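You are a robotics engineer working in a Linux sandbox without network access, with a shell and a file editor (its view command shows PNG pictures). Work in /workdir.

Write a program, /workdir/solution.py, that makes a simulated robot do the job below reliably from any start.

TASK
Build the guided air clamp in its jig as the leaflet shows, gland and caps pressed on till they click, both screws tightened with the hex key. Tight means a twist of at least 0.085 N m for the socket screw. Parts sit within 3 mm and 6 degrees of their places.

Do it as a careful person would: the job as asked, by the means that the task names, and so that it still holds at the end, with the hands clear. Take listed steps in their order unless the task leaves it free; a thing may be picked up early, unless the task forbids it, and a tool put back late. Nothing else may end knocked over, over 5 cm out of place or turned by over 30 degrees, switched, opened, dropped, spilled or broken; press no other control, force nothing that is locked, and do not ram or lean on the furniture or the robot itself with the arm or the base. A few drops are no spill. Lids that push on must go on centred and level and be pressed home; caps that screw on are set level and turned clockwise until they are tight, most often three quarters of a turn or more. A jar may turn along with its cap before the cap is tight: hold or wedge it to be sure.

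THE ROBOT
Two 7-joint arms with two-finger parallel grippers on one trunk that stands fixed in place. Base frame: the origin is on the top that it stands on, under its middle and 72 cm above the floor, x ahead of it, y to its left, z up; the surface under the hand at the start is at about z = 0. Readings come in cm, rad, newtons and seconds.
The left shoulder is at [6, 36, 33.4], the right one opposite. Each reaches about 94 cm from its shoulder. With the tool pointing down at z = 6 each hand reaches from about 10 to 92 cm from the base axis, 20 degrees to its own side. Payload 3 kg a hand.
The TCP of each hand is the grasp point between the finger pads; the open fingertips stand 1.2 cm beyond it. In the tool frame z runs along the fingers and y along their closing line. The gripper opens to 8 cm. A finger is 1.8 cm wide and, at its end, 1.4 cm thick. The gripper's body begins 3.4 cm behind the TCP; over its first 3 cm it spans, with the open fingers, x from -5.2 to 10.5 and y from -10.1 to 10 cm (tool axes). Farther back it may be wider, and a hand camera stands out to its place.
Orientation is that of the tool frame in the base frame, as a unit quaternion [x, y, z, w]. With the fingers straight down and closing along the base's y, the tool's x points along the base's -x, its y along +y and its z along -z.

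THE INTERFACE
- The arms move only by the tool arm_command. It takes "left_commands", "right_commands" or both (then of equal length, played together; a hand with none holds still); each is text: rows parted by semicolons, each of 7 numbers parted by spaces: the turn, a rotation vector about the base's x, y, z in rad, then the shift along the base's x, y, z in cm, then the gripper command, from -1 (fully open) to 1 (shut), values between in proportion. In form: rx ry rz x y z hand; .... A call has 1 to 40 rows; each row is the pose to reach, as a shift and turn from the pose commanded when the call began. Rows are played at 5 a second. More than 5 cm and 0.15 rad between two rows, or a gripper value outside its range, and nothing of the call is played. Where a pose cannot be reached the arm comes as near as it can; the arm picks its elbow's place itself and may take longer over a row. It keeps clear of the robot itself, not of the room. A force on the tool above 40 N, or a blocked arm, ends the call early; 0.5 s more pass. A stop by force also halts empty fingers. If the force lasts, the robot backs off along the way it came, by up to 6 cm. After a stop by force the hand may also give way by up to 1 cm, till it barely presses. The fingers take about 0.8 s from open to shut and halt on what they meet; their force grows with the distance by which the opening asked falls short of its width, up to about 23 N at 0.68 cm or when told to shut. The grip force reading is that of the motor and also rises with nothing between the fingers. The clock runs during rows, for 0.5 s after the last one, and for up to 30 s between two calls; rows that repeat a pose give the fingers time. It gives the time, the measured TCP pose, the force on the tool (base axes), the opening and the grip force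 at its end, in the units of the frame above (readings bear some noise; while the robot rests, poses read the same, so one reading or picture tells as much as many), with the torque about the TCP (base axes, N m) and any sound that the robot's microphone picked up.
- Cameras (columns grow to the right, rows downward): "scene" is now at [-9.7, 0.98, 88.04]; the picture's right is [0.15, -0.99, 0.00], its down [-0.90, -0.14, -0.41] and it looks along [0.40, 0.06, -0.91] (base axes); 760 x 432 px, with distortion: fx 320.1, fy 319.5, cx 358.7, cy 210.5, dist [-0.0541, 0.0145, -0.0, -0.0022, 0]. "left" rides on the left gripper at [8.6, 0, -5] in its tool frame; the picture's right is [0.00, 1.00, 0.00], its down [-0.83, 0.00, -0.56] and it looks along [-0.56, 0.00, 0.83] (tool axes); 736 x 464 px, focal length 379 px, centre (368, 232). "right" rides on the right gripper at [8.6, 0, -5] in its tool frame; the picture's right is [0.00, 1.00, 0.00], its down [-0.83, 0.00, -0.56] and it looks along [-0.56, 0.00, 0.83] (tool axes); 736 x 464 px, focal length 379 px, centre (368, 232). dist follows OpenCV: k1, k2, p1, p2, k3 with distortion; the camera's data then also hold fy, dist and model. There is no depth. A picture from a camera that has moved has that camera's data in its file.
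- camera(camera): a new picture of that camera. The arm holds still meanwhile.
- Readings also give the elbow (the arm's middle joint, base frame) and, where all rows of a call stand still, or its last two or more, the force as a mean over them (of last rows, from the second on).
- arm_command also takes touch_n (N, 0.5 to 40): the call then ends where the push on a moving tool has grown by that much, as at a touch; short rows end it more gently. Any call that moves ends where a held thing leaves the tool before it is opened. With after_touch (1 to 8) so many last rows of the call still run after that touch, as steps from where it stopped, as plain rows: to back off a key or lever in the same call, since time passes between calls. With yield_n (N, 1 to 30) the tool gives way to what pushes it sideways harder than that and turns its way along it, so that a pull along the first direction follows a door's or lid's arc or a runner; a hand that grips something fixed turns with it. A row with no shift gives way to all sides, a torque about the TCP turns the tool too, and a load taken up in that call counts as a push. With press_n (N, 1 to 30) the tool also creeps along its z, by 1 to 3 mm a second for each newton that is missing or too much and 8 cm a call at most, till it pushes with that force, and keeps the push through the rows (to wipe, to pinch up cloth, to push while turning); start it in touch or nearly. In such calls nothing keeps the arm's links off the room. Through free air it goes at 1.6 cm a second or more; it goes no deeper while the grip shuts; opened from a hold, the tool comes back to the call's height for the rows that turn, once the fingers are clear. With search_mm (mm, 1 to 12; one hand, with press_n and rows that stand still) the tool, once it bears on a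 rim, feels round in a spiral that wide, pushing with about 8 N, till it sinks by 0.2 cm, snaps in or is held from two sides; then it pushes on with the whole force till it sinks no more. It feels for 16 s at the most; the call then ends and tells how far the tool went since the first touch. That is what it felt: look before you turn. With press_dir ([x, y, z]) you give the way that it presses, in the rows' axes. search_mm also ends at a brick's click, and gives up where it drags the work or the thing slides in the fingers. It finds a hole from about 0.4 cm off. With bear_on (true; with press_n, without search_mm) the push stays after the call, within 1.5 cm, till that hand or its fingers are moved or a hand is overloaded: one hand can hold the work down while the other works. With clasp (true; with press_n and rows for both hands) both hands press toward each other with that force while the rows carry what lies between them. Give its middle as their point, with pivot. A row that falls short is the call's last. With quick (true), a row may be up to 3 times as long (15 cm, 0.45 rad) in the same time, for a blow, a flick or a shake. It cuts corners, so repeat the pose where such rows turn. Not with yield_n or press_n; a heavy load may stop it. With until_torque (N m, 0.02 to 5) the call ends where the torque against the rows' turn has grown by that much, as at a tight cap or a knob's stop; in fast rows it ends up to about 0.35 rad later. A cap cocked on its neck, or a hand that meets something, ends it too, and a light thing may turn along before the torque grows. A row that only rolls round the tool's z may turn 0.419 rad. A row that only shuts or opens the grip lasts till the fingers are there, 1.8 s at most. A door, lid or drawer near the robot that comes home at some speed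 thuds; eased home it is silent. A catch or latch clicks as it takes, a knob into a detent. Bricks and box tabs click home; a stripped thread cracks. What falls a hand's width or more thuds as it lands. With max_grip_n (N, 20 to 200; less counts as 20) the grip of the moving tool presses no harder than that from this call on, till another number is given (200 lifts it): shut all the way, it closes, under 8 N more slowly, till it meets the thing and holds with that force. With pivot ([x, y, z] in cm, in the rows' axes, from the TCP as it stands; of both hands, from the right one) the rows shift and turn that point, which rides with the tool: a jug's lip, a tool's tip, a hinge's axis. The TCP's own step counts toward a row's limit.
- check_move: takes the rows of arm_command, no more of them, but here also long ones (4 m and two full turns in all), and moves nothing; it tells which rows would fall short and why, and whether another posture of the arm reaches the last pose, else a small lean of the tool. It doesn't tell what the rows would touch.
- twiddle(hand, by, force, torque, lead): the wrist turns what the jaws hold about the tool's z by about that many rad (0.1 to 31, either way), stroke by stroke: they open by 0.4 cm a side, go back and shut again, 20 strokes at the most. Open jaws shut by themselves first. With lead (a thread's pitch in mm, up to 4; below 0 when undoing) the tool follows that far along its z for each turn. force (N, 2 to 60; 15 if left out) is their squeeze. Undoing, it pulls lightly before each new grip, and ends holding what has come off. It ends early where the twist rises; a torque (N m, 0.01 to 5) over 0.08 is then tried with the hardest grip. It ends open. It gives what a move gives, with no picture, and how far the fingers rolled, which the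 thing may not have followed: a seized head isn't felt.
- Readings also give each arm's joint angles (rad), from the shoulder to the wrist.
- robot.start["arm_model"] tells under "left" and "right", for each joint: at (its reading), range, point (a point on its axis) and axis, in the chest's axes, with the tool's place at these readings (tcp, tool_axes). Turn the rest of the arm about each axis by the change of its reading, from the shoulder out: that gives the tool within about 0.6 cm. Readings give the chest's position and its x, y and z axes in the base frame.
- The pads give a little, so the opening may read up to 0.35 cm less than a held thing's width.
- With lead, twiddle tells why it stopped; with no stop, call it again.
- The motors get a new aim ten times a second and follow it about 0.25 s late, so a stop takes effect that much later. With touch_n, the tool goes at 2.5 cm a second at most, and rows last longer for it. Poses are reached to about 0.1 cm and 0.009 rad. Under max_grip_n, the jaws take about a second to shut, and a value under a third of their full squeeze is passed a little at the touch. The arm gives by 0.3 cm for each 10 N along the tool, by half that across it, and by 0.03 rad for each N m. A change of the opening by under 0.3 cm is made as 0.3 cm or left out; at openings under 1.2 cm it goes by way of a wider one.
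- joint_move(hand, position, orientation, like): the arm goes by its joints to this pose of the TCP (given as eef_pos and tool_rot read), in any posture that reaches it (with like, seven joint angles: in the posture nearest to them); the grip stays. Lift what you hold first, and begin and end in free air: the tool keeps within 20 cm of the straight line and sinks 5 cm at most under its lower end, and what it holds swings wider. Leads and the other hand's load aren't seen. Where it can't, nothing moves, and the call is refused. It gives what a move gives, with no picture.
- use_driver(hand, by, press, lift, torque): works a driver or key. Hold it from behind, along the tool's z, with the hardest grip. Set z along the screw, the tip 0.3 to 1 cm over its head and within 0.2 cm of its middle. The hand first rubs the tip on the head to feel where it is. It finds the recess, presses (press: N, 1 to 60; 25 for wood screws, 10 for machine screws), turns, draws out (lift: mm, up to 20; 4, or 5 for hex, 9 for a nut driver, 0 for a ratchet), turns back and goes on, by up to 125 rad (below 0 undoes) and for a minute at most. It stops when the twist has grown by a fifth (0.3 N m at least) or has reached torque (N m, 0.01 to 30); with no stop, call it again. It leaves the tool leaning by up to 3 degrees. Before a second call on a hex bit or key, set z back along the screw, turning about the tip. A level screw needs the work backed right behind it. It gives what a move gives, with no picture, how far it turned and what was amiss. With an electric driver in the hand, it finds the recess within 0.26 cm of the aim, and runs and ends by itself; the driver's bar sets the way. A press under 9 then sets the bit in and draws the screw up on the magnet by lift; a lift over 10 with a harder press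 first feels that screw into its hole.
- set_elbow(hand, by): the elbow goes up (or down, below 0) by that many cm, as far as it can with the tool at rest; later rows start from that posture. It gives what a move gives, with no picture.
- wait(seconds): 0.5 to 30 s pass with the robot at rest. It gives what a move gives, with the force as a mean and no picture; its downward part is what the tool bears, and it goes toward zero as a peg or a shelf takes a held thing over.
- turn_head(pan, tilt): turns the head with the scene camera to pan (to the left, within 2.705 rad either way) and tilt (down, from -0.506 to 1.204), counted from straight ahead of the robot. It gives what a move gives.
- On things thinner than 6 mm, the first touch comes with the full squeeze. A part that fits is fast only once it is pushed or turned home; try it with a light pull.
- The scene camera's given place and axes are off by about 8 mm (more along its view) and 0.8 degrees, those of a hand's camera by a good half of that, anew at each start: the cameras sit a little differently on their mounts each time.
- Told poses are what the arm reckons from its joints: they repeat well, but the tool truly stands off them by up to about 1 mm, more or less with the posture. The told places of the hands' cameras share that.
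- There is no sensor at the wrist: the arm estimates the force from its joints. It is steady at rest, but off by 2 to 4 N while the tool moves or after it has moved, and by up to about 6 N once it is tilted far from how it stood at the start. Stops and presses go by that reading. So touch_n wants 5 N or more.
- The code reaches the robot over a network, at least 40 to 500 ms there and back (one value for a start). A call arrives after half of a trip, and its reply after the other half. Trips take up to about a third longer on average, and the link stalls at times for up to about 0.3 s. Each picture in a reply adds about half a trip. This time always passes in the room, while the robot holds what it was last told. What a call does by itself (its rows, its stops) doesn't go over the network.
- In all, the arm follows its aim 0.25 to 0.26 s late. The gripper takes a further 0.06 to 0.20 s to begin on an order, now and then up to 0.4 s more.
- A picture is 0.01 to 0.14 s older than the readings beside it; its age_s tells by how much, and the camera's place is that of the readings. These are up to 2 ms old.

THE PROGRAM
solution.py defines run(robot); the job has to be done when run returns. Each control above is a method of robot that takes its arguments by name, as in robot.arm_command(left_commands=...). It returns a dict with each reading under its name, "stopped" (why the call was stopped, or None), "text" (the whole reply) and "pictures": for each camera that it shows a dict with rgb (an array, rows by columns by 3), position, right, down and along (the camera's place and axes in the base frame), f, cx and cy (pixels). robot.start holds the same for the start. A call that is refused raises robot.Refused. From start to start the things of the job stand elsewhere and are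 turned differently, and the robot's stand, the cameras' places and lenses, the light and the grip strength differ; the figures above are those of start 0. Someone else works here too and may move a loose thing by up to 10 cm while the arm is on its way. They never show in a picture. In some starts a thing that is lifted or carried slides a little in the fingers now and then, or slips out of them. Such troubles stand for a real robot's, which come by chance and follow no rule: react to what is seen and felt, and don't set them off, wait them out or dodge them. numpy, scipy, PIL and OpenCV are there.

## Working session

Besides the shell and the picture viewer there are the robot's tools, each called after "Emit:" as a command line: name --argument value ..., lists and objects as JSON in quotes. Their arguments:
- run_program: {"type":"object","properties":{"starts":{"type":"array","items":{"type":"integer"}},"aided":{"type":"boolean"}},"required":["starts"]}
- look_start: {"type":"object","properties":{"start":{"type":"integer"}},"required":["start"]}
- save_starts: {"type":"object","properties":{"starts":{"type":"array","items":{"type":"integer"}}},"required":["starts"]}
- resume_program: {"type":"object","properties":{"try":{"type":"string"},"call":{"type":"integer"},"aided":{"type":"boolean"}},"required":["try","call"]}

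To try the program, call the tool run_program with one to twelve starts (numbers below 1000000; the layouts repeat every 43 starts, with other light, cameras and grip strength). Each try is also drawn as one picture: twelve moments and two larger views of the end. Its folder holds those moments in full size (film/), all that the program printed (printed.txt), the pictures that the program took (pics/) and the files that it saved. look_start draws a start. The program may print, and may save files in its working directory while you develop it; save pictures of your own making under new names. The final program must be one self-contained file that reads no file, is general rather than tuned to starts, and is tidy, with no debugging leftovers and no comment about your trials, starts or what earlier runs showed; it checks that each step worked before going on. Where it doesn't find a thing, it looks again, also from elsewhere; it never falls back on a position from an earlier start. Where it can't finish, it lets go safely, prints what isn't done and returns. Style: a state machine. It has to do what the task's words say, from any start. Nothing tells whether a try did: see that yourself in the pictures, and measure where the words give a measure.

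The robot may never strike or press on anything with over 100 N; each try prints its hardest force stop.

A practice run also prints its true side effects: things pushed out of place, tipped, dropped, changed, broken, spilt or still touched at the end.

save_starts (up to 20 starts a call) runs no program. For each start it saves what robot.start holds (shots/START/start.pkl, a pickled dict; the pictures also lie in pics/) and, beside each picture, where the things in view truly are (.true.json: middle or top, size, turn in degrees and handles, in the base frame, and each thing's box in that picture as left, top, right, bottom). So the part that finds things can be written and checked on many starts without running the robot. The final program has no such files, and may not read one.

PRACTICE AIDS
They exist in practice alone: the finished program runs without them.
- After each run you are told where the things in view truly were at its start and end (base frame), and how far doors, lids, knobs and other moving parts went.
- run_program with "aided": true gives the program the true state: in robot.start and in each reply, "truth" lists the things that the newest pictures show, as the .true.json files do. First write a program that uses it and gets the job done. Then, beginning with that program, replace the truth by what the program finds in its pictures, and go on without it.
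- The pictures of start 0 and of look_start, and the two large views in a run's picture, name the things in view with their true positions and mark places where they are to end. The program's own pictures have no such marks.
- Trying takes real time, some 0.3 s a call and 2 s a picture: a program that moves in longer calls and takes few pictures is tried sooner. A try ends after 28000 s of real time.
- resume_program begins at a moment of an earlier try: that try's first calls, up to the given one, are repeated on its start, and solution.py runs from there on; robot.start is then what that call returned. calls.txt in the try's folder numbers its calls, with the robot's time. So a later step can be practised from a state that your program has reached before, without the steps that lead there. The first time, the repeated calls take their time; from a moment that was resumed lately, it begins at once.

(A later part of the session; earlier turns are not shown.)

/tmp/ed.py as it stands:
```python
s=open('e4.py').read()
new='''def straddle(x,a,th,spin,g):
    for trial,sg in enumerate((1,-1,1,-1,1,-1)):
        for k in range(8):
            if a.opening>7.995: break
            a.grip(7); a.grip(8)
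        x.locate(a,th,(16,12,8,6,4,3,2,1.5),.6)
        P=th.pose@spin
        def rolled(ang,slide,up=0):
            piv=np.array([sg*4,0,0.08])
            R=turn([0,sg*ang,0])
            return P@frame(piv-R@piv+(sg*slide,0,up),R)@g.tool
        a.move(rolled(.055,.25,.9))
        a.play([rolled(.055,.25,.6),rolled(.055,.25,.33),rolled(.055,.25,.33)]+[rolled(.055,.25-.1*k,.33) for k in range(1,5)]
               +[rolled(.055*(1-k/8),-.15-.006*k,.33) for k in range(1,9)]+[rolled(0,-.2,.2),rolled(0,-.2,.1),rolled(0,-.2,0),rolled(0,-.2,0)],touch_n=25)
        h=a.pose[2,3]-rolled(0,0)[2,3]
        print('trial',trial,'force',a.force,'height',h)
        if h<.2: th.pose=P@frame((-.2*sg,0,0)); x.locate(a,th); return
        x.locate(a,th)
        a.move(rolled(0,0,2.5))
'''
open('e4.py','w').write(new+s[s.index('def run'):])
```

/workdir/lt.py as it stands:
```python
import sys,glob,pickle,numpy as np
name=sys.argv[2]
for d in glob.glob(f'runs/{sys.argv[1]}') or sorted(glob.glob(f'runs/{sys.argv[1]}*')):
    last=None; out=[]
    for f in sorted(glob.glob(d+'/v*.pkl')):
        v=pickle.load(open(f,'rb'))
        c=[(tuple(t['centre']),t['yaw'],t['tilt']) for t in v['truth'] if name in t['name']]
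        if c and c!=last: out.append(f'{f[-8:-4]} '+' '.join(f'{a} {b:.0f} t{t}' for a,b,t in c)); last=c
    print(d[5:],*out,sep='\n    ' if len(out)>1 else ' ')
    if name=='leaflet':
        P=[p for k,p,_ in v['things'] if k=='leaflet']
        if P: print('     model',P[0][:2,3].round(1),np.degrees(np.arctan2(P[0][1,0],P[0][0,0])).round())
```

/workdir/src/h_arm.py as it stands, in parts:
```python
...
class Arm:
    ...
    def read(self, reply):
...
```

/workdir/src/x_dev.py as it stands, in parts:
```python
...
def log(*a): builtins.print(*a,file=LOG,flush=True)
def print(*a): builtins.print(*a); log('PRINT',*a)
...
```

```bash
cd /workdir && cat src/i_find.py src/x_dev.py; cat t3.py off.py; cat ed.py
```

```text
# ---------------------------------------------------------- finding things

UNSEEN, TABLE, GREY, CREAM, BLUE, GREEN, RED, ORANGE, BRONZE, YELLOW = range(10)
# Logarithms of red over green and of blue over green, counted from the table's.
HUES = [(TABLE, 0, 0), (TABLE, 0.04, -0.1), (GREY, -0.17, 0.21), (GREY, -0.09, 0.12), (CREAM, -0.12, 0.055),
        (CREAM, -0.09, 0.015), (BLUE, -0.55, 0.62), (GREEN, -0.7, -0.38), (RED, 0.75, 0.08), (ORANGE, 0.42, -0.4),
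        (ORANGE, 0.54, -0.7), (BRONZE, 0.1, -0.42), (BRONZE, 0.25, -0.65), (YELLOW, 0.02, -1.0)]
PAINTS = {"jig": [BLUE], "body": [GREY], "block": [GREY, BLUE], "plate": [RED], "seal": [GREEN], "gland": [GREY],
          "piston": [GREY], "ring": [ORANGE], "cap": [YELLOW], "bush": [BRONZE], "screw": [GREY], "rod": [GREY],
          "key": [ORANGE], "leaflet": [GREY, CREAM], "rod rack": [CREAM], "bush rack": [CREAM], "screw rack": [CREAM],
          "key holder": [CREAM]}


def colours(view):
    """The colour class of each pixel."""
    if view.labels is not None:
        return view.labels
    logs = np.log(view.smooth + 6)
    values = np.dstack([logs[..., 0] - logs[..., 1], logs[..., 2] - logs[..., 1], logs.mean(2)])
    sample = values[::4, ::4].reshape(-1, 3)
    brown = (np.abs(sample[:, :2] - (0.19, -0.2)) < 0.12).all(1)
    values -= np.median(sample[brown], 0) if brown.sum() > 200 else (0.19, -0.2, np.median(sample[:, 2]))
    gaps = [(values[..., 0] - a) ** 2 + (values[..., 1] - b) ** 2 for _, a, b in HUES]
    labels = np.array([hue[0] for hue in HUES], np.uint8)[np.argmin(gaps, 0)]
    labels[(values[..., 2] < -0.75) & np.isin(labels, (TABLE, CREAM))] = GREY
    view.labels = labels
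    return labels


def outlines(view, corner_sets, pose):
    """The polygon that each convex solid covers in the picture."""
    polygons = []
    to_camera = inverse(view.pose) @ pose
    for corners in corner_sets:
        local = apply(to_camera, corners)
        ahead = local[:, 2] > 2
        if ahead.any() and not ahead.all():
            front, back = local[ahead][:, None], local[~ahead][None]
            cuts = front + (back - front) * (front[..., 2:] - 2) / (front[..., 2:] - back[..., 2:])
            local = np.vstack([local[ahead], cuts.reshape(-1, 3)])
        if ahead.any():
            pixels = local[:, :2] / local[:, 2:] * view.focal + view.centre
            polygons.append(cv2.convexHull(pixels.astype(np.float32))[:, 0])
    return polygons


def fill(size, polygons, origin=(0, 0), grow=0):
    mask = np.zeros(tuple(size[::-1]), np.uint8)
    for polygon in polygons:
        points = np.round((polygon - origin) * 8).astype(np.int32)
        cv2.fillConvexPoly(mask, points, 1, cv2.LINE_8, 3)
        if grow:
            cv2.polylines(mask, [points], True, 1, 2 * grow, cv2.LINE_8, 3)
    return mask.view(bool)


def table_outline(views):
    """The corners of the largest stretch of table that the views show."""
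    grid = np.stack(np.meshgrid(np.arange(-20, 100, 0.5), np.arange(-100, 100, 0.5), 0.0), -1)[:, :, 0]
    brown = np.zeros(grid.shape[:2], np.uint8)
    for view in views:
        brown |= cv2.remap(colours(view), view.project(grid).astype(np.float32), None, cv2.INTER_NEAREST) == TABLE
    _, parts, stats, _ = cv2.connectedComponentsWithStats(cv2.morphologyEx(brown, cv2.MORPH_OPEN, np.ones((7, 7), np.uint8)))
    points = grid[parts == 1 + stats[1:, cv2.CC_STAT_AREA].argmax()]
    return points[cv2.convexHull(points[:, :2].astype(np.float32), returnPoints=False)[:, 0]]


def unexplained(view, things, table):
    """The view's colour classes on the table, without the fingers and the known things."""
    labels = colours(view) * fill(view.size, outlines(view, [table], np.eye(4)))
    fingers = [solid_corners(solid) for solid in finger_solids(view.opening)]
    fingers += [solid_corners(box(0, side * (view.opening / 2 + 2.2), 2.4, 2.6, -5, -2)) for side in (-1, 1)]
    labels[fill(view.size, outlines(view, fingers, view.tool), grow=8)] = UNSEEN
    for thing in things:
        small = thing.shape.height < 15 and thing.kind in PAINTS
        mask = fill(view.size, outlines(view, thing.shape.hulls, thing.pose), grow=3 if small else 6)
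        if small:
            paints = PAINTS[thing.kind]
            blends = [GREY, CREAM] + [colour for colour in (ORANGE, BRONZE) if paints[0] >= RED]
            mask[mask] = np.isin(labels[mask], paints + blends)
            if paints == [CREAM]:
                top = fill(view.size, outlines(view, [thing.shape.corners[0][1::2]], thing.pose))
                bores = fill(view.size, outlines(view, [rim for rim, _ in thing.shape.marks], thing.pose), grow=2)
                mask &= ~top | bores | (labels != GREY)
        labels[mask] = UNSEEN
    return labels


def painted(kind, pose):
    """The solids that show a thing's colour; chrome mirrors the table, save for what faces up."""
    hulls = SHAPES[kind].hulls
    if kind in ("piston", "rod") and pose[2, 2] < 0.7:
        return [hull * (0.8, 0.8, 1) if hull[:, 0].max() < 1 else hull for hull in hulls]
    if kind == "rod":
        return [hull[:16] for hull in hulls]
    return hulls[:2] if kind == "key" else hulls[:1] if kind == "piston" or PAINTS[kind] == [CREAM] else hulls


def painted_middle(kind, pose):
    hulls = painted(kind, pose)
    return np.average([hull.mean(0) for hull in hulls], 0, [np.sort(np.ptp(hull, axis=0))[1:].prod() for hull in hulls])


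class Finder:
    """Matches the silhouette of one kind of thing with the pixels of its colour in some views."""

    def __init__(self, kind, views, things, table):
        self.kind, self.shape, self.things, self.layers = kind, SHAPES[kind], things, []
        for view in views:
            labels = unexplained(view, things, table)
            own = np.isin(labels, PAINTS[kind]).view(np.uint8)
            own = cv2.morphologyEx(own, cv2.MORPH_OPEN, np.ones((3, 3), np.uint8)).view(bool)
            against = labels == TABLE if kind == "leaflet" else labels != UNSEEN
            self.layers.append((view, own, own | against))
        self.total = sum(np.count_nonzero(own) for _, own, _ in self.layers) + 1

    def tally(self, pose):
        """Pixels of its colour in the silhouette, pixels seen there, those just outside, and its area."""
        counts = np.zeros(4)
        for view, own, seen in self.layers:
            polygons = outlines(view, painted(self.kind, pose), pose)
            if not polygons:
                continue
            grow = max(2, round(0.6 * view.focal / np.linalg.norm(view.pose[:3, 3] - pose[:3, 3])))
            points = np.vstack(polygons)
            low = np.clip(points.min(0) - grow, 0, view.size).astype(int)
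            high = np.clip(points.max(0) + grow + 2, 0, view.size).astype(int)
            if (high > low).all():
                window = np.s_[low[1]:high[1], low[0]:high[0]]
                inner, outer = fill(high - low, polygons, low), fill(high - low, polygons, low, grow)
                hits = np.count_nonzero(own[window] & inner)
                counts[:3] += hits, np.count_nonzero(seen[window] & inner), np.count_nonzero(own[window] & outer) - hits
                counts[3] = max(counts[3], cv2.contourArea(max(polygons, key=cv2.contourArea)))
        return counts

    def score(self, pose):
        hits, seen, outside, area = self.tally(pose)
        if self.kind == "leaflet":
            return hits / (3 * (seen - hits) + self.total)
        return hits / (max(seen, 0.7 * area) + outside + 10)

    def climb(self, pose, step, freedoms):
        """The best match near a pose; freedoms 0 to 2 are shifts along, across and up, 3 to 5 turns about those ways."""
        best, middle = self.score(pose), painted_middle(self.kind, pose)
        lever = max(self.shape.radius, self.shape.height / 2 * (pose[2, 2] < 0.7), 1.5)
        heading = turn(UP * yaw_of(pose)).T
        moves = np.kron(np.diag([1, 1 / lever]), heading)[list(freedoms)]
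        while step > 0.08 and best > 0:
            before = best
            for move in np.vstack([moves, -moves]):
                trial = nudge(pose, move * step, middle)
                score = self.score(trial)
                if score > best:
                    best, pose = score, trial
            if best == before:
                step /= 2
        return best, pose

    def rays(self):
        """Views and pixels at the middles of patches of the thing's colour."""
        for view, own, _ in self.layers:
            scale = view.focal / view.pose[2, 3]
            girth = min(self.shape.solids[0][2][:2]) * scale
            count, _, stats, middles = cv2.connectedComponentsWithStats(own.view(np.uint8))
            for area, middle in zip(stats[1:, cv2.CC_STAT_AREA], middles[1:]):
                if 0.6 * girth ** 2 < area < 25 * (scale * max(self.shape.radius, self.shape.height / 2)) ** 2:
                    yield view, middle

    def search(self, rolls=(0,), levels=(0,), near=None, reach=25):
        """Matches (score, pose) all over the views, the best first."""
        found, rays = [], list(self.rays())
        for roll in rolls:
            rest = resting(self.kind, roll)
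            centre = apply(rest, painted_middle(self.kind, rest))
            turns = self.kind not in ROUNDS or roll % 180 != 0
            yaws = np.arange(0, np.pi * (1 + (self.kind == "body" or roll % 180 != 0)), np.pi / 8) if turns else [0]
            starts, seeds = [], []
            for view, pixel in rays:
                for level in levels:
                    seed = view.on_level(pixel, level + centre[2])
                    if seed[0] > -3 and (near is None or np.hypot(*(seed - near)[:2]) < reach) \
                            and (level == SOCKET or abs(floor_at(seed, self.things) - level) < 0.45) \
                            and all(np.linalg.norm(seed - other) > 0.7 for other in seeds):
                        seeds.append(seed)
                        poses = [upright(*seed[:2], level, yaw) @ shifted(rest, -centre * (1, 1, 0)) for yaw in yaws]
                        starts += sorted(((self.score(pose), pose) for pose in poses), key=lambda match: -match[0])[:4]
            starts.sort(key=lambda match: -match[0])
            found += [self.climb(pose, 0.7, (0, 1, 5)[:2 + turns]) for _, pose in starts[:12]]
        return sorted(found, key=lambda match: -match[0])


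def in_holes(kind, things):
    """Poses of a part that stands or leans in one of the racks' holes."""
    girth = min(2 * half[0] for _, centre, half in SHAPES[kind].solids if centre[2] < half[2] + 0.1)
    for thing in (thing for thing in things if PAINTS.get(thing.kind) == [CREAM]):
        for rim, _ in thing.shape.marks:
            (x, y, top), play = rim.mean(0), np.ptp(rim[:, 0]) - girth
            lean = 1.2 * np.arctan2(play, top - SOCKET) * (play > 0.3)
            for yaw in np.arange(0, 2 * np.pi, np.pi / 8 if lean or kind == "key" else 7) if play > 0 else ():
                yield thing.pose @ upright(x, y, SOCKET, yaw) @ frame(np.array([0, 0.8, 0.3]) * lean, turn([lean, 0, 0]))


def distinct(matches):
    """The matches, the best first, without those that repeat a better one."""
    kept = []
    for score, pose in sorted(matches, key=lambda match: -match[0]):
        if all(np.abs(pose[:3, 2:] - other[:3, 2:]).max() > 0.25 for _, other in kept):
            kept.append((score, pose))
    return kept


def find_leaflet(views, things, table):
    """The leaflet is by far the largest pale thing on the table; it faces the robot."""
    finder = Finder("leaflet", views, things, table)
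    starts = [upright(x, y, 0, -np.pi / 2) for x in range(40, 80, 6) for y in range(-40, 41, 10)]
    return finder.climb(max(starts, key=finder.score), 3.0, (0, 1, 5))


import pickle, os, time, builtins, traceback, base64, sys
np.set_printoptions(precision=2,suppress=True,linewidth=200)
LOG=open('log.txt','w')
def log(*a): builtins.print(*a,file=LOG,flush=True)
def print(*a): builtins.print(*a); log('PRINT',*a)
NAMES={'cylinder body':'body','piston':'piston','bumper ring':'ring','rod gland':'gland','guide bush':'bush','guide rod':'rod','push plate':'plate','lock cap':'cap','seal plate':'seal','port block':'block','socket screw':'screw','tee handle hex key':'key','leaflet':'leaflet'}
D={'calls':0,'clock':0,'n':0,'job':None,'truth':[],'view':None}
class Spy:
    def __init__(s,r): s.r=r; s.start=r.start; s.Refused=r.Refused
    def __getattr__(s,k):
        f=getattr(s.r,k)
        def g(**o):
            try: r=f(**o)
            except s.Refused as e:
                log('      REFUSED',k,str(e)[:150],np.round(o.get('position',0),1)); raise
            D['calls']+=1
            if k=='joint_move':
                h=o['hand']; d=np.abs(np.subtract(r[h+'_joint angles'],o['like'])).max()
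                if r['stopped'] or d>.4: log('      SWING',h,'to',np.round(o['position'],1),'at',r[h+'_eef_pos'],'like',np.round(o['like'],2),'got',np.round(r[h+'_joint angles'],2),r['stopped'])
            D['clock']=r.get('clock',D['clock']); D['reply']=r
            if k=='camera': D['truth']=r.get('truth',[])
            if k=='check_move' and 'short' in r['text']: log('      CHECK',r['text'][:170])
            return r
        return g
_play=Arm.play
def play(a,poses,**o):
    try: return _play(a,poses,**o)
    finally:
        r=D['reply']; e=a.pose[:3,3]-poses[-1][:3,3]
        if a.stopped or r.get('heard') or 'press_n' in o or np.linalg.norm(e)>.3 or abs(a.opening-getattr(a,'lw',8))>.12 and a.width==0:
            log(f'      [{len(poses)} {" ".join(f"{k[:6]}={v}" for k,v in o.items() if k!="press_dir")}] z={a.pose[2,3]:.2f} err',e,'f',r[a.side+'_force'],'w',a.opening,a.stopped[:60],r.get('heard',''),('T %s'%r[a.side+'_ft_torque'][2]) if 'until_torque' in o else '')
        a.lw=a.opening
Arm.play=play
_look=Arm.look
def look(a):
    v=_look(a); D['n']+=1; v.n=D['n']; D['view']=v
    job=D['job']
    pickle.dump({'jpg':cv2.imencode('.png',v.rgb[:,:,::-1].astype(np.uint8))[1],'told':v.told,'mount':a.mount,'w':v.opening,'side':a.side,'truth':D['truth'],'f':v.focal,'c':v.centre,
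       'things':[(t.kind,t.pose,t.fitted) for t in job.room.things if t is not a.held],'held':a.held and (a.held.kind,a.in_hand),'table':job.room.table},open(f'v{v.n:03d}.pkl','wb'))
    return v
Arm.look=look
_align=align
def align(scene,spread,reaches=(4,3,2,1.5,1.5)):
    r=_align(scene,spread,reaches); who=sys._getframe(1).f_code.co_name; up=sys._getframe(2).f_code.co_name
    if who in('inspect','measure_work','calibrate','seen_in_seat') or up in('sight',):
        items=scene(r[0]); v=items[-1][0]
        log(f'      {who if who!="fit_edges" else up} v{v.n}',r[0][:3],np.degrees(r[0][3:6]).round(1),f'{r[1]:.2f}/{r[2]}')
        if len(items)==1:
            k=next((k for k,s in SHAPES.items() if s is items[0][1]),'body'); pickle.dump((k,items[0][2],r[1],v.screens),open(f'v{v.n:03d}.fit','ab'))
    return r
def against_truth(t):
    c=[u for u in D['truth'] if NAMES.get(u['name'])==t.kind]
    if not c: return ''
    u=min(c,key=lambda u:np.linalg.norm(u['centre']-t.middle)); return f"TRUE {u['centre']} tilt {u['tilt']} yaw {u['yaw']}"
_seek=Room.seek
def seek(room,kind,near,*a,**o):
    t=_seek(room,kind,near,*a,**o)
    log('   SEEK',kind,near,'->',t and (t.middle,'tilt',round(np.degrees(np.arccos(t.pose[2,2].clip(-1,1)))),against_truth(t)),f'v{D["n"]}')
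    return t
Room.seek=seek
def save(job):
    r=job.room
    pickle.dump({'mounts':[a.mount for a in r.arms],'things':[(t.kind,t.pose,t.fitted) for t in r.things],'table':r.table,'left':len(job.steps),'lost':job.lost,'active':r.arms.index(r.active)},open(f's{D["calls"]:04d}.pkl','wb'))
def watch(name):
    f=getattr(Job,name)
    def g(job):
        if name=='choose': save(job)
        if name not in('lift','carry','release','approach','plan_move'): log(f'{name} call {D["calls"]} t={D["clock"]:.0f}',job.steps[0].kind if name=='choose' and job.steps else '')
        try: n=f(job)
        except (ValueError,IndexError): log('PRINT BUG',traceback.format_exc()); raise
        if name=='plan_move' and n and n.__name__=='approach':
            p=job.plan; log('   PLAN',p.thing.kind,p.arm.side,'seat' if p.seated else f'aside {p.place.part[:3,3]}',f'c{p.cost:.1f}'+'!'*int(p.pick.cramped)+'?'*int(p.place.cramped)+' tilt',round(np.degrees(np.arcsin(p.pick.tool[2,0]))),'from',p.thing.middle,'grip',p.grip.tool[:3,3],'w',p.grip.width)
        if name=='stroke': log(f'      depth {job.depths[-1]:.2f}')
        if name=='survey': log('   STOCK lost',job.lost)
        return n
    g.__name__=name; setattr(Job,name,g)
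for name in [k for k,v in vars(Job).items() if callable(v) and v.__code__.co_argcount==1 and k not in('draw_out',)]: watch(name)
_lower=Job.lower
def lower(job,part,*a):
    r=_lower(job,part,*a); log(f'      height {job.arm.load[2,3]-part[2,3]:.2f}'); return r
Job.lower=lower
_seen=Job.seen_in_seat
def seen(job,view,thing):
    r=_seen(job,view,thing); log('      SEAT',thing.kind,r if r is None else round(r,2),view and f'v{view.n}'); return r
Job.seen_in_seat=seen
_roll=Job.roll
def roll(job,angle,*a,**o):
    r=_roll(job,angle,*a,**o); log(f'      roll {angle:.2f} T {job.arm.twist}'); return r
Job.roll=roll
STATE=None
def run(robot):
    job=D['job']=Job(Spy(robot)); first=job.survey
    if STATE:
        r=job.room; r.things[:]=[]; r.table=STATE['table']; job.steps=job.steps[-STATE['left']:]; job.lost=STATE['lost']; r.active=r.arms[STATE['active']]; first=job.search if job.lost else job.choose
        for a,m in zip(r.arms,STATE['mounts']): a.mount=m; a.width=min(8,a.opening)
        for k,p,f in STATE['things']: r.add(k,p).fitted=f
    try: job.run(first)
    except SystemExit: pass
    except Exception: print(traceback.format_exc())
    log('END',D['clock'])
import sys
exec(open('off.py').read())
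for f in sys.argv[1:]:
    room,B,step=load('runs/'+f); P=Planner(room); W=[t for t in room.all(step.kind) if not t.fitted]; t0=time.time(); out=[]
    for k in range(5):
        p=P.toward(W,B@step.seat)
        if not p: out.append('NONE picks %d'%len(P.picks(W[0],True))); break
        out.append(f"{p.arm.side} c{p.cost:.1f} tilt {np.degrees(np.arcsin(p.pick.tool[2,0])):.0f}>{np.degrees(np.arcsin(p.place.tool[2,0])):.0f} z{p.place.part[2,2]:.2f} {'seat' if p.seated else p.place.part[:2,3].round()}")
        if p.seated: break
        p.thing.pose=p.place.part
    print(f,step.kind,round(time.time()-t0),out)
exec(open('plantest.py').read().split("if __name__")[0])
def load(f):
    S=pickle.load(open(f,'rb')); room=Room.__new__(Room); room.arms=arms; room.things=[]; room.table=S['table']; room.active=arms[S['active']]
    for k,p,ft in S['things']: room.add(k,p).fitted=ft
    for a in arms: a.shunned=[]
    return room,room.all('jig')[0].pose@BODY_IN_JIG,leaflet_steps()[-S['left']]
def sub(p,old,new,cnt=1):
    s=open(p).read(); assert s.count(old)>=1,(p,old[:60]); open(p,'w').write(s.replace(old,new) if cnt==0 else s.replace(old,new,cnt))
def block(p,start,end,new):
    s=open(p).read(); i=s.index(start); j=s.index(end,i) if end else len(s); open(p,'w').write(s[:i]+new+s[j:])
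K='src/k_job.py'; G='src/g_plan.py'; R='src/j_room.py'; F='src/i_find.py'; A='src/h_arm.py'; X='src/x_dev.py'
```

```bash
cd /workdir && ls runs | tail -15; grep -n "aim_key" runs/056_start55/log.txt | head -3; awk '/aim_key/{f=1} f' runs/056_start55/log.txt | grep -v "REFUSED\|roll \|height " | cut -c1-190 | head -130
```

```text
053_start9
054_start9
055_start9
056_start101
056_start16
056_start18
056_start19
056_start20
056_start21
056_start22
056_start23
056_start26
056_start54
056_start55
056_start60
318:aim_key call 466 t=857 
390:aim_key call 530 t=1002 
aim_key call 466 t=857 
      inspect v95 [-0.04  0.01 -0.06] [-0.1 -0.4  0. ] 0.85/66
      measure_work v95 [ 0.07  0.11 -0.01] [-0.1 -0.   0.1] 0.70/646
stroke call 471 t=864 
      [11 touch_=5] z=19.91 err [ 0.   -0.06  1.28] f [-0.2, -0.4, -0.3] w 1.97 stopped in row 6 (left hand): the force on the tool changed   
      [24 press_=6 until_=0.4] z=19.71 err [-0.04  0.02 -0.2 ] f [-0.1, -0.1, 3.2] w 1.97   T -0.07
      depth 5.53
stroke call 477 t=877 
      [9 touch_=5] z=19.96 err [ 0.01 -0.05  1.33] f [-0.4, -0.5, 3.2] w 1.97 stopped in row 5 (left hand): the force on the tool changed   
      [24 press_=6 until_=0.4] z=19.65 err [-0.04  0.02 -0.31] f [1.1, -0.6, 3.0] w 1.97   T 0.04
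      depth 5.47
stroke call 483 t=891 
      [9 touch_=5] z=19.90 err [-0.03 -0.03  1.27] f [-0.2, -0.2, 1.0] w 1.97 stopped in row 5 (left hand): the force on the tool changed   
      [24 press_=6 until_=0.4] z=19.57 err [ 0.01 -0.06 -0.33] f [0.4, 0.2, 3.7] w 1.97   T 0.03
      depth 5.39
stroke call 489 t=906 
      [9 touch_=5] z=19.83 err [-0.04 -0.03  1.2 ] f [0.2, 0.7, 2.2] w 1.97 stopped in row 5 (left hand): the force on the tool changed   
      [24 press_=6 until_=0.4] z=19.51 err [ 0.02  0.   -0.32] f [-0.1, -0.5, 4.0] w 1.97   T 0.02
      depth 5.33
stroke call 495 t=921 
      [9 touch_=5] z=19.76 err [0.   0.04 1.13] f [0.4, 0.3, 2.5] w 1.97 stopped in row 5 (left hand): the force on the tool changed   
      [24 press_=6 until_=0.4] z=19.43 err [-0.01 -0.02 -0.33] f [-0.3, 0.5, 4.5] w 1.97   T 0.04
      depth 5.25
stroke call 501 t=936 
      [9 touch_=5] z=19.68 err [-0.05 -0.01  1.05] f [0.8, 2.3, 2.2] w 1.97 stopped in row 6 (left hand): the force on the tool changed   
      [24 press_=6 until_=0.4] z=19.34 err [ 0.04  0.02 -0.34] f [0.1, -1.5, 4.5] w 1.97   T 0.05
      depth 5.16
stroke call 507 t=951 
      [10 touch_=5] z=19.62 err [ 0.01 -0.05  0.99] f [-0.3, -0.1, 2.0] w 1.97 stopped in row 7 (left hand): the force on the tool changed   
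      [24 press_=6 until_=0.4] z=19.30 err [-0.03  0.04 -0.32] f [1.4, -0.9, 4.1] w 1.97   T 0.09
      depth 5.12
stroke call 513 t=966 
      [10 touch_=5] z=19.54 err [-0.02 -0.03  0.91] f [-0.1, 2.3, 3.1] w 1.97 stopped in row 6 (left hand): the force on the tool changed   
      [24 press_=6 until_=0.4] z=19.23 err [ 0.01  0.02 -0.31] f [1.8, 0.8, 3.5] w 1.97   T -0.08
      depth 5.05
stroke call 519 t=981 
      [9 touch_=5] z=19.49 err [-0.04 -0.01  0.86] f [0.9, 0.3, 2.1] w 1.97 stopped in row 7 (left hand): the force on the tool changed   
      [24 press_=6 until_=0.4] z=19.18 err [ 0.01 -0.04 -0.31] f [0.9, -0.9, 1.6] w 1.97 stopped in row 24 (left hand): the torque grew by the amount  T 0.02
      depth 5.00
next_with_key call 529 t=1000 
aim_key call 530 t=1002 
      [12 ] z=21.62 err [ 0.17  0.02 -0.03] f [0.9, 0.9, 1.7] w 0.0 stopped in row 4 (left hand): the held thing left the tool;   
note_drop call 532 t=1005 
PRINT The key slipped out of the fingers.
back_off call 532 t=1005 
      [3 ] z=21.62 err [-0.01  0.    0.  ] f [0.4, 0.4, 1.7] w 0.79  thud 
search call 533 t=1006 
   SEEK key [24.62  3.19  7.03] -> (array([15.33, -0.6 ,  0.65]), 'tilt', 86, '') v99
choose call 542 t=1017 key
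   PLAN key left aside [ 24.08 -15.51   0.27] c4.4 tilt 40 from [15.33 -0.6   0.65] grip [-0.    0.84  8.51] w 0.55
grasp call 545 t=1030 
      sight v101 [-0.04  0.08  0.01] [1.7 1.9 0.2] 0.70/71
      [3 ] z=1.62 err [0.   0.   0.01] f [1.6, -1.3, 2.8] w 0.43   
set_down call 553 t=1044 
      inspect v102 [-0.05 -0.01  0.04] [0.  0.9 0. ] 0.71/59
      inspect v102 [ 0.02 -0.01 -0.07] [0.  3.2 0. ] 0.80/59
      inspect v102 [-0.14 -0.01  0.14] [ 0.  -2.2  0. ] 0.76/59
      inspect v102 [ 0.1  -0.   -0.06] [-0.   2.3  0. ] 0.52/62
      inspect v102 [ 0.11 -0.01 -0.26] [0.  5.4 0. ] 0.76/59
      inspect v102 [-0.04 -0.01  0.07] [ 0.  -3.8 -0. ] 0.75/65
      inspect v102 [ 0.01 -0.   -0.06] [ 0.   1.2 -0. ] 0.53/72
      [14 touch_=6] z=1.65 err [ 0.03 -0.07  0.43] f [2.0, 1.3, 1.6] w 0.43 stopped in row 14 (left hand): the force on the tool changed  
      sight v103 [-0.08  0.03  0.01] [2.7 4.6 0.3] 0.74/77
choose call 561 t=1058 key
   PLAN key right seat c14.0! tilt 10 from [ 17.95 -12.04   0.64] grip [-0.    0.59  8.53] w 0.55
grasp call 569 t=1084 
      sight v105 [ 0.06 -0.05  0.01] [0.2 0.3 0.2] 0.64/98
      sight v105 [ 0.26 -0.16  0.01] [0.1 0.2 0.2] 0.88/104
      [3 ] z=1.51 err [ 0.01 -0.01 -0.01] f [-1.7, -0.3, -1.2] w 0.43   
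      SWING right to [ 44.5 -27.   26.5] at [15.5, -8.63, 29.56] like [ 0.14  0.43  0.    1.8   0.16  2.15 -3.01] got [ 0.41 -1.11  0.76  2.83  0.7   1.35 -2.2 ] stopped (right hand): the he
note_drop call 576 t=1100 
PRINT The key slipped out of the fingers.
back_off call 576 t=1100 
      [3 ] z=29.56 err [-0.02 -0.05  0.  ] f [0.7, -1.4, 0.3] w 0.79  thud 
search call 577 t=1101 
   SEEK key [ 22.93 -11.07   7.03] -> (array([ 12.1 , -12.21,   0.65]), 'tilt', 86, 'TRUE [12.1, -12.1, 1.0] tilt 90 yaw 51.0') v109
choose call 586 t=1112 key
   PLAN key right seat c16.5! tilt 20 from [ 12.1  -12.21   0.65] grip [-0.01  0.8   8.16] w 0.55
grasp call 592 t=1130 
      sight v111 [ 0.06 -0.02  0.01] [0.4 0.4 0.7] 0.82/100
      [3 ] z=1.57 err [0.   0.01 0.01] f [-0.5, -1.6, 0.3] w 0.43   
      [14 ] z=14.95 err [  0.04   0.04 -11.21] f [-0.4, -0.8, -0.3] w 0.0 stopped in row 7 (right hand): the held thing left the tool;  
note_drop call 598 t=1141 
PRINT The key slipped out of the fingers.
back_off call 598 t=1141 
search call 600 t=1144 
   SEEK key [ 17.65 -16.58   7.03] -> (array([ 19.54, -17.36,   0.64]), 'tilt', 87, 'TRUE [14.5, -13.9, 7.1] tilt 180 yaw 57.0') v115
choose call 609 t=1153 key
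   PLAN key left seat c7.5 tilt -20 from [ 19.54 -17.36   0.64] grip [0.   0.83 8.49] w 0.55
grasp call 617 t=1175 
      [13 ] z=6.51 err [-0.07 -0.2   2.25] f [0.5, 1.2, 2.0] w 1.44 stopped in row 12 (left hand): the force on the tool passed   
back_off call 618 t=1178 
search call 619 t=1181 
   SEEK key [ 19.54 -17.36   0.64] -> (array([ 19.53, -17.28,   0.65]), 'tilt', 86, '') v120
choose call 628 t=1190 key
   PLAN key left seat c7.5 tilt -20 from [ 19.53 -17.28   0.65] grip [-0.    0.79  8.5 ] w 0.55
grasp call 631 t=1195 
      [13 ] z=6.55 err [ 0.04 -0.24  2.14] f [-0.4, 2.0, 5.2] w 1.49 stopped in row 13 (left hand): the force on the tool passed   
back_off call 632 t=1198 
search call 633 t=1201 
   SEEK key [ 19.53 -17.28   0.65] -> (array([ 19.53, -17.33,   0.65]), 'tilt', 86, '') v125
choose call 642 t=1210 key
   PLAN key left seat c7.7 tilt -20 from [ 19.53 -17.33   0.65] grip [0.   0.93 8.51] w 0.55
grasp call 645 t=1215 
      [13 ] z=6.55 err [-0.03 -0.22  2.17] f [0.0, 2.5, 6.9] w 1.42 stopped in row 13 (left hand): the force on the tool passed   
back_off call 646 t=1218 
search call 647 t=1221 
   SEEK key [ 19.53 -17.33   0.65] -> (array([ 19.55, -17.29,   0.65]), 'tilt', 86, 'TRUE [14.5, -13.9, 7.1] tilt 180 yaw 56.0') v130
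choose call 656 t=1230 key
   PLAN key left seat c7.5 tilt -20 from [ 19.55 -17.29   0.65] grip [-0.    0.79  8.5 ] w 0.55
grasp call 659 t=1235 
      [13 ] z=6.52 err [ 0.04 -0.22  2.1 ] f [0.4, 1.8, 6.0] w 1.46 stopped in row 13 (left hand): the force on the tool passed   
back_off call 660 t=1239 
search call 661 t=1241 
   SEEK key [ 19.55 -17.29   0.65] -> (array([ 19.51, -17.39,   0.64]), 'tilt', 87, 'TRUE [14.5, -13.9, 7.1] tilt 180 yaw 56.0') v135
choose call 670 t=1250 key
   PLAN key left seat c7.8 tilt -20 from [ 19.51 -17.39   0.64] grip [0.   0.93 8.51] w 0.55
grasp call 673 t=1255 
      [13 ] z=6.56 err [ 0.04 -0.34  2.19] f [-0.1, 2.5, 3.4] w 1.42 stopped in row 12 (left hand): the force on the tool passed   
back_off call 674 t=1259 
search call 675 t=1261 
   SEEK key [ 19.51 -17.39   0.64] -> (array([ 19.51, -17.44,   0.64]), 'tilt', 87, 'TRUE [14.5, -13.9, 7.1] tilt 180 yaw 56.0') v140
choose call 684 t=1271 key
   PLAN key left seat c8.2 tilt -20 from [ 19.51 -17.44   0.64] grip [0.   0.95 8.16] w 0.55
grasp call 687 t=1276 
      [12 ] z=6.66 err [-0.   -0.13  2.29] f [0.6, 2.5, 5.3] w 1.46 stopped in row 11 (left hand): the force on the tool passed   
back_off call 688 t=1280 
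search call 689 t=1282 
   SEEK key [ 19.51 -17.44   0.64] -> (array([ 19.5 , -17.45,   0.64]), 'tilt', 87, '') v145
choose call 698 t=1291 key
```

```bash
cd /workdir && grep -H "PLAN key" runs/*/log.txt | grep -v "w 1.92" | cut -c1-170 | head -40; for d in runs/056_*; do echo $d $(grep -c "slipped out" $d/log.txt) $(grep "slipped out" $d/log.txt | awk '{print $3}' | tr '\n' ' '); done
```

```text
runs/027_start9/log.txt:PLAN key right 0.75 tilt 0 [ 0.    0.   13.45] [90, 90]
runs/028_start9/log.txt:PLAN key right 0.75 tilt 0 [ 0.    0.   13.45] [90, 90]
runs/029_start9/log.txt:PLAN key right 0.75 tilt 0 [ 0.    0.   13.45] [90, 90]
runs/030_start9/log.txt:PLAN key right 0.75 tilt 0 [ 0.    0.   13.45] [90, 90]
runs/031_start9/log.txt:PLAN key right 0.75 tilt 0 [ 0.    0.   13.45] [90, 90]
runs/039_start10/log.txt:   PLAN key left aside [ 20. -12.   0.] c0.6 tilt 40 from [ 43.93 -37.16   7.42] grip [-0.   -0.   13.75] w 6.32
runs/039_start10/log.txt:   PLAN key left aside [ 20. -12.   0.] c0.7 tilt 45 from [ 44.22 -37.2    7.43] grip [-0.01  0.   13.74] w 6.32
runs/039_start10/log.txt:   PLAN key left aside [ 20. -12.   0.] c0.8 tilt 45 from [ 44.16 -37.22   7.43] grip [-0.01  0.   13.74] w 6.32
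runs/039_start10/log.txt:   PLAN key left aside [ 20. -12.   0.] c0.8 tilt 45 from [ 44.07 -37.25   7.44] grip [-0.01  0.   13.74] w 6.32
runs/042_start10/log.txt:   PLAN key right seat c25.4!? tilt 0 from [ 43.92 -37.18   7.43] grip [-0.   -0.   13.45] w 6.32
runs/044_start12/log.txt:   PLAN key left seat c6.0 tilt 40 from [18.7  -5.02  0.65] grip [-0.01  0.6  13.22] w 6.32
runs/044_start12/log.txt:   PLAN key right seat c4.7 tilt 20 from [ 59.08 -19.43   0.65] grip [ 0.    0.53 13.21] w 6.32
runs/044_start30/log.txt:   PLAN key left seat c5.1 tilt -20 from [ 11.25 -18.27   0.97] grip [ 0.    0.54 13.19] w 6.32
runs/056_start26/log.txt:   PLAN key right seat c4.4 tilt 20 from [ 39.95 -46.9    0.66] grip [-0.    0.53 13.21] w 6.32
runs/056_start26/log.txt:   PLAN key right aside [ 35.7  -33.46   0.38] c0.0 tilt 0 from [ 42.71 -26.59   0.64] grip [ 0.    2.15 13.25] w 0
runs/056_start26/log.txt:   PLAN key right aside [ 35.66 -33.44   0.4 ] c0.0 tilt 0 from [ 42.68 -26.58   0.64] grip [ 0.    2.15 13.24] w 0
runs/056_start26/log.txt:   PLAN key right aside [ 35.66 -33.46   0.39] c0.0 tilt 0 from [ 42.68 -26.59   0.64] grip [ 0.    2.15 13.25] w 0
runs/056_start26/log.txt:   PLAN key right aside [ 35.68 -33.42   0.37] c0.0 tilt 0 from [ 42.7  -26.56   0.64] grip [ 0.    2.15 13.25] w 0
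runs/056_start26/log.txt:   PLAN key right aside [ 35.67 -33.43   0.4 ] c0.0 tilt 0 from [ 42.69 -26.57   0.64] grip [ 0.01  2.15 13.24] w 0
runs/056_start26/log.txt:   PLAN key right aside [ 35.67 -33.44   0.41] c0.0 tilt 0 from [ 42.69 -26.58   0.64] grip [ 0.    2.15 13.24] w 0
runs/056_start26/log.txt:   PLAN key right aside [ 35.67 -33.46   0.39] c0.0 tilt 0 from [ 42.69 -26.59   0.64] grip [ 0.01  2.15 13.25] w 0
runs/056_start26/log.txt:   PLAN key right aside [ 35.68 -33.48   0.39] c0.0 tilt 0 from [ 42.69 -26.6    0.64] grip [ 0.    2.15 13.25] w 0
runs/056_start55/log.txt:   PLAN key left aside [ 24.08 -15.51   0.27] c4.4 tilt 40 from [15.33 -0.6   0.65] grip [-0.    0.84  8.51] w 0.55
runs/056_start55/log.txt:   PLAN key right seat c14.0! tilt 10 from [ 17.95 -12.04   0.64] grip [-0.    0.59  8.53] w 0.55
runs/056_start55/log.txt:   PLAN key right seat c16.5! tilt 20 from [ 12.1  -12.21   0.65] grip [-0.01  0.8   8.16] w 0.55
runs/056_start55/log.txt:   PLAN key left seat c7.5 tilt -20 from [ 19.54 -17.36   0.64] grip [0.   0.83 8.49] w 0.55
runs/056_start55/log.txt:   PLAN key left seat c7.5 tilt -20 from [ 19.53 -17.28   0.65] grip [-0.    0.79  8.5 ] w 0.55
runs/056_start55/log.txt:   PLAN key left seat c7.7 tilt -20 from [ 19.53 -17.33   0.65] grip [0.   0.93 8.51] w 0.55
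runs/056_start55/log.txt:   PLAN key left seat c7.5 tilt -20 from [ 19.55 -17.29   0.65] grip [-0.    0.79  8.5 ] w 0.55
runs/056_start55/log.txt:   PLAN key left seat c7.8 tilt -20 from [ 19.51 -17.39   0.64] grip [0.   0.93 8.51] w 0.55
runs/056_start55/log.txt:   PLAN key left seat c8.2 tilt -20 from [ 19.51 -17.44   0.64] grip [0.   0.95 8.16] w 0.55
runs/056_start55/log.txt:   PLAN key left seat c8.2 tilt -20 from [ 19.5  -17.45   0.64] grip [-0.    0.95  8.16] w 0.55
runs/056_start55/log.txt:   PLAN key left seat c8.2 tilt -20 from [ 19.52 -17.47   0.64] grip [-0.    0.95  8.15] w 0.55
runs/056_start101 0
runs/056_start16 0
runs/056_start18 0
runs/056_start19 0
runs/056_start20 1 piston
runs/056_start21 0
runs/056_start22 0
runs/056_start23 0
runs/056_start26 1 bush
runs/056_start54 0
runs/056_start55 3 key key key
runs/056_start60 0
```

```bash
cd /workdir && awk '/next_with_key/{f++} f>=2' runs/056_start26/log.txt | grep -v "REFUSED\|roll " | cut -c1-190 | head -70; grep -n "PLAN key" -A8 runs/056_start26/log.txt | head -40 | cut -c1-170
```

```text
next_with_key call 717 t=1658 
insert call 720 t=1664 
      inspect v129 [-0.2   0.01 -0.17] [0.2 0.4 0. ] 0.92/66
      measure_work v129 [-0.02 -0.01 -0.03] [ 0. -0. -0.] 0.85/179
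      [13 touch_=6.0] z=18.25 err [ 0.03 -0.03  1.16] f [-0.4, -0.2, -0.1] w 1.97 stopped in row 8 (left hand): the force on the tool changed   
      height 4.56
      [10 press_=10 search=3] z=18.18 err [-0.27 -0.1  -0.07] f [1.2, -1.8, 5.7] w 1.97   
      [10 press_=10 search=3] z=18.00 err [ 0.16 -0.18 -0.18] f [0.3, 1.0, 7.4] w 1.97   
      [3 ] z=20.30 err [-0.11  0.07 -0.49] f [-0.9, 0.5, -0.6] w 1.97   
insert call 727 t=1709 
      inspect v130 [ 0.02  0.03 -0.  ] [-0.1  0.9  0.1] 0.44/66
      inspect v130 [-0.12  0.01 -0.14] [-0.2  1.2 -0. ] 0.48/66
      inspect v130 [0.01 0.03 0.01] [-0.1 -4.7  0.1] 0.44/66
      inspect v130 [-0.09  0.01 -0.11] [-0.3 -0.5 -0.1] 0.77/64
      inspect v130 [-0.24  0.02 -0.31] [-0.2  1.4  0. ] 0.48/64
      inspect v130 [0.12 0.02 0.07] [-0.1  1.1  0.1] 0.41/85
      inspect v130 [-0.23  0.02 -0.26] [-0.2  4.  -0. ] 0.89/62
      measure_work v130 [ 0.   -0.02 -0.03] [ 0. -0. -0.] 0.88/181
      [13 touch_=6.0] z=18.12 err [-0.02 -0.06  0.96] f [1.0, -1.2, 0.6] w 1.97 stopped in row 9 (left hand): the force on the tool changed   
      height 4.36
      [10 press_=10 search=3] z=18.02 err [-0.19  0.   -0.1 ] f [1.3, -0.4, 7.5] w 1.97   
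      [10 press_=10 search=3] z=17.90 err [-0.31 -0.13 -0.12] f [1.6, -1.3, 7.1] w 1.97   
      [3 ] z=20.33 err [-0.14  0.15 -0.53] f [-0.8, -0.1, -2.3] w 1.97   
insert call 734 t=1752 
      inspect v131 [-0.08 -0.01 -0.11] [0.3 0.9 0.1] 0.63/62
      inspect v131 [-0.19 -0.01 -0.21] [0.3 1.  0.1] 0.63/62
      inspect v131 [ 0.01 -0.   -0.06] [0.1 0.8 0. ] 0.41/66
      inspect v131 [-0.09 -0.   -0.14] [0.4 4.4 0.1] 0.78/60
      inspect v131 [-0.01 -0.01 -0.01] [ 0.3 -0.8  0.1] 0.56/61
      inspect v131 [-0.05  0.01 -0.07] [-0.1  1.1  0. ] 0.42/66
      inspect v131 [-0.01 -0.01  0.01] [0.2 4.4 0.1] 0.39/56
      measure_work v131 [ 0.   -0.03 -0.03] [ 0.  -0.  -0.1] 0.90/176
      [13 touch_=6.0] z=17.91 err [-0.   -0.03  0.85] f [-0.2, -0.9, 0.9] w 1.97 stopped in row 8 (left hand): the force on the tool changed   
      height 4.25
      [10 press_=10 search=3] z=17.77 err [-0.14 -0.2  -0.14] f [3.5, -0.6, 6.2] w 1.97   
      [10 press_=10 search=3] z=17.50 err [-0.11 -0.09 -0.27] f [1.7, 0.4, 5.7] w 1.97   
      [3 ] z=20.22 err [-0.14  0.11 -0.55] f [-0.5, 0.5, -1.1] w 1.97   
PRINT Trouble: the key does not go in.
back_off call 741 t=1795 
put_back call 742 t=1797 
set_down call 744 t=1799 
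      inspect v132 [ 0.06 -0.    0.02] [0.1 0.9 0. ] 0.44/62
      inspect v132 [-0.08  0.   -0.09] [0.1 1.2 0. ] 0.40/62
      inspect v132 [ 0.07 -0.    0.07] [ 0.3 -2.6  0.1] 0.65/62
      inspect v132 [-0.02  0.01 -0.04] [0.  0.4 0.1] 0.59/58
      inspect v132 [-0.18 -0.   -0.2 ] [0.  1.2 0. ] 0.28/60
      inspect v132 [ 0.05 -0.    0.03] [ 0.1 -1.8  0. ] 0.39/64
      inspect v132 [-0.   -0.   -0.02] [-0.  -1.1 -0. ] 0.79/52
      [13 touch_=6.0] z=17.76 err [-0.04 -0.02  0.4 ] f [1.1, 0.7, 0.2] w 1.97 stopped in row 13 (left hand): the force on the tool changed  
      height 3.79
      [10 press_=10 search=3] z=17.65 err [-0.32 -0.11 -0.11] f [1.9, -1.5, 6.0] w 1.97   
      [10 press_=10 search=3] z=17.54 err [-0.28  0.   -0.11] f [-0.5, 0.4, 8.2] w 1.97   
      [3 ] z=19.92 err [-0.11  0.08 -0.63] f [0.6, 2.1, 0.4] w 2.86  thud 
      sight v133 [ 0.25 -0.26 -0.  ] [0. 0. 1.] 0.07/44
      sight v133 [ 0.73 -0.11 -0.  ] [ 0.   0.  -5.2] 0.16/44
search call 754 t=1851 
   SEEK key [ 43.15 -27.24   7.41] -> (array([ 39.95, -46.9 ,   0.66]), 'tilt', 87, '') v138
choose call 766 t=1869 key
   PLAN key right seat c4.4 tilt 20 from [ 39.95 -46.9    0.66] grip [-0.    0.53 13.21] w 6.32
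grasp call 774 t=1890 
      sight v140 [ 0.04 -0.03  0.  ] [ 0.4 -0.3  0.4] 0.82/111
      [3 ] z=1.57 err [-0.01  0.01  0.  ] f [-1.4, -0.6, 1.2] w 6.36   
insert call 782 t=1912 
      inspect v141 [0.01 0.02 0.03] [-0.   1.1  0.1] 0.70/79
      inspect v141 [-0.01  0.    0.  ] [ 0.  -1.8 -0. ] 0.54/79
      inspect v141 [0.06 0.01 0.16] [0.  1.9 0. ] 0.71/77
      inspect v141 [-0.03 -0.   -0.04] [ 0.   1.6 -0.1] 0.60/81
      inspect v141 [-0.13 -0.   -0.06] [-0. -1.  0.] 0.34/80
      inspect v141 [-0.07  0.01 -0.07] [-0. -3.  0.] 0.64/77
      inspect v141 [-0.02 -0.01  0.09] [ 0.1  5.3 -0.1] 0.49/79
372:   PLAN key left seat c0.6 tilt 0 from [ 43.97 -26.96   7.43] grip [ 0.   -0.   13.45] w 1.92
373-grasp call 563 t=1266 
374-      sight v119 [-0.05 -0.07 -0.  ] [ 0.  -0.   0.2] 0.30/54
375-      sight v119 [-0.18  0.01 -0.  ] [ 0.   0.  17.8] 0.45/66
376-      [5 touch_=8] z=15.77 err [ 0.15 -0.03  1.12] f [-1.3, -1.2, 1.8] w 2.79 stopped in row 4 (left hand): the force on the tool changed   
377-back_off call 566 t=1273 
378-search call 567 t=1275 
379-   SEEK key [ 43.79 -26.95   7.42] -> (array([ 43.75, -27.06,   7.41]), 'tilt', 0, '') v123
380-choose call 576 t=1290 key
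381:   PLAN key left seat c0.9 tilt 0 from [ 43.75 -27.06   7.41] grip [-0.   -0.   13.45] w 1.92
382-grasp call 579 t=1295 
383-      sight v125 [ 0.04 -0.21 -0.  ] [0.  0.  0.1] 0.65/54
384-      sight v125 [ 0.05 -0.23 -0.  ] [0. 0. 0.] 0.63/54
385-      [3 ] z=13.82 err [0.04 0.01 0.04] f [2.9, -0.4, 1.2] w 1.97   
386-aim_key call 587 t=1313 
387-      roll 1.57 T 0.0
388-      inspect v126 [ 0.03 -0.    0.01] [ 0.3 -0.9  0. ] 0.64/73
389-      inspect v126 [-0.17  0.01 -0.06] [ 0.3 -0.5  0.1] 0.66/74
--
600:   PLAN key right seat c4.4 tilt 20 from [ 39.95 -46.9    0.66] grip [-0.    0.53 13.21] w 6.32
601-grasp call 774 t=1890 
602-      sight v140 [ 0.04 -0.03  0.  ] [ 0.4 -0.3  0.4] 0.82/111
603-      [3 ] z=1.57 err [-0.01  0.01  0.  ] f [-1.4, -0.6, 1.2] w 6.36   
604-insert call 782 t=1912 
605-      inspect v141 [0.01 0.02 0.03] [-0.   1.1  0.1] 0.70/79
606-      inspect v141 [-0.01  0.    0.  ] [ 0.  -1.8 -0. ] 0.54/79
607-      inspect v141 [0.06 0.01 0.16] [0.  1.9 0. ] 0.71/77
608-      inspect v141 [-0.03 -0.   -0.04] [ 0.   1.6 -0.1] 0.60/81
--
645:   PLAN key right aside [ 35.7  -33.46   0.38] c0.0 tilt 0 from [ 42.71 -26.59   0.64] grip [ 0.    2.15 13.25] w 0
646-drag call 813 t=2040 
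647-      [15 touch_=8] z=15.46 err [ 0.1   0.   11.44] f [-0.8, -0.5, 1.8] w 0.0 stopped in row 9 (right hand): the force on the tool changed  
648-back_off call 814 t=2049 
649-search call 816 t=2052 
650-   SEEK key [ 42.71 -26.59   0.64] -> (array([ 42.68, -26.58,   0.64]), 'tilt', 88, '') v153
651-choose call 827 t=2073 key
652:   PLAN key right aside [ 35.66 -33.44   0.4 ] c0.0 tilt 0 from [ 42.68 -26.58   0.64] grip [ 0.    2.15 13.24] w 0
653-drag call 830 t=2081 
654-      [15 touch_=8] z=15.45 err [ 0.07  0.03 11.45] f [0.0, 0.0, 1.7] w 0.0 stopped in row 9 (right hand): the force on the tool changed  
655-back_off call 831 t=2090 
```

```bash
cd /workdir && python - <<'E'
import glob,re
for f in sorted(glob.glob('runs/04[4-9]*/log.txt')+glob.glob('runs/05*/log.txt')):
    t=open(f).read().split('\n')
    idx=[i for i,l in enumerate(t) if l.startswith('next_with_key')]
    if len(idx)<2: continue
    seg=t[idx[1]:idx[1]+12]
    ins=[l.strip()[8:70] for l in seg if 'inspect' in l]
    h=[l.split()[-1] for l in seg if 'height' in l]
    s=sum('search=3' in l for l in seg)
    print(f.split('/')[1],ins[-1:],len(ins),h,s)
E
python lt.py 056_start26 "tee handle hex key" | tail -8; python lt.py 056_start20 "lock cap" | tail -12
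```

```text
044_start1 ['v197 [ 0.04 -0.01 -0.1 ] [ 0.  -0.3 -0. ] 0.89/66'] 1 ['4.70'] 1
044_start11 ['v216 [-0.03 -0.   -0.12] [-0.2 -0.1 -0.1] 0.88/66'] 1 ['4.57'] 1
044_start12 ['v174 [-0.05 -0.   -0.07] [-0.  -0.1 -0. ] 0.89/72'] 1 ['4.54'] 1
044_start30 ['v204 [ 0.03 -0.   -0.08] [-0.  -0.4 -0. ] 0.91/66'] 1 ['0.02'] 0
044_start5 ['v262 [-0.03  0.01 -0.03] [-0.1  0.4  0. ] 0.90/69'] 1 ['4.69'] 1
045_start24 ['v103 [-0.03  0.   -0.12] [-0.   3.3  0. ] 0.81/64'] 4 ['4.61'] 2
045_start25 ['v132 [-0.1   0.   -0.23] [0.1 0.1 0. ] 0.48/66'] 3 ['4.66'] 2
045_start39 ['v97 [-0.    0.   -0.05] [ 0.  -0.2 -0. ] 0.89/66'] 1 ['4.78'] 1
045_start47 ['v95 [ 0.01 -0.   -0.04] [ 0.  -0.  -0.1] 0.88/68'] 1 ['0.11'] 0
045_start49 ['v96 [ 0.12 -0.   -0.01] [ 0. -1. -0.] 0.83/66'] 1 ['0.03'] 0
045_start50 ['v100 [-0.   -0.01 -0.16] [ 0.  -0.9 -0. ] 0.94/64'] 1 ['-0.01'] 0
045_start51 ['v91 [-0.01 -0.   -0.02] [-0.1 -0.  -0. ] 0.96/69'] 1 ['4.71'] 1
045_start57 ['v109 [ 0.01  0.01 -0.05] [ 0.1 -0.4  0. ] 0.89/66'] 1 ['0.03'] 0
052_start9 ['v37 [ 0.01 -0.01 -0.  ] [-0.   1.3 -0. ] 0.94/71'] 1 ['4.51'] 1
056_start101 ['v90 [-0.02  0.   -0.05] [ 0. -0. -0.] 0.88/67'] 1 ['0.07'] 0
056_start16 ['v100 [-0.03  0.   -0.05] [ 0.  -0.1 -0. ] 0.93/69'] 1 ['4.64'] 1
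056_start18 ['v109 [-0.08 -0.01 -0.05] [-0.2  3.7 -0.1] 0.82/72'] 4 ['4.51'] 2
056_start19 ['v96 [-0.   -0.01 -0.1 ] [-0.1 -0.4 -0. ] 0.85/66'] 1 ['4.47'] 1
056_start22 ['v105 [ 0.    0.   -0.04] [-0.  -0.5 -0. ] 0.90/67'] 1 ['0.08'] 0
056_start23 ['v90 [-0.01 -0.   -0.  ] [0.2 1.5 0. ] 0.90/67'] 1 ['4.67'] 1
056_start26 ['v130 [-0.12  0.01 -0.14] [-0.2  1.2 -0. ] 0.48/66'] 3 ['4.56'] 2
056_start54 ['v90 [-0.01 -0.   -0.08] [ 0.   4.3 -0. ] 0.81/68'] 4 ['4.74'] 2
056_start26
056_start20
    v001 (40.9, 5.1, 0.8) -127 t0 (37.4, -27.2, 0.8) 100 t0 (19.4, 1.8, 0.8) -52 t0
    v072 (40.9, 5.1, 0.8) -127 t0 (37.4, -27.2, 0.8) 100 t0 (35.0, 5.0, 13.8) -52 t0
    v073 (40.9, 5.1, 0.8) -127 t0 (37.4, -27.2, 0.8) 100 t0 (35.0, 5.1, 11.8) -49 t0
    v076 (40.9, 5.1, 0.8) -127 t0 (35.1, 2.1, 13.8) 175 t0 (35.0, 5.1, 11.8) -49 t0
    v077 (40.9, 5.1, 0.8) -127 t0 (35.1, 2.0, 11.8) 177 t1 (35.1, 5.1, 11.8) -49 t0
```

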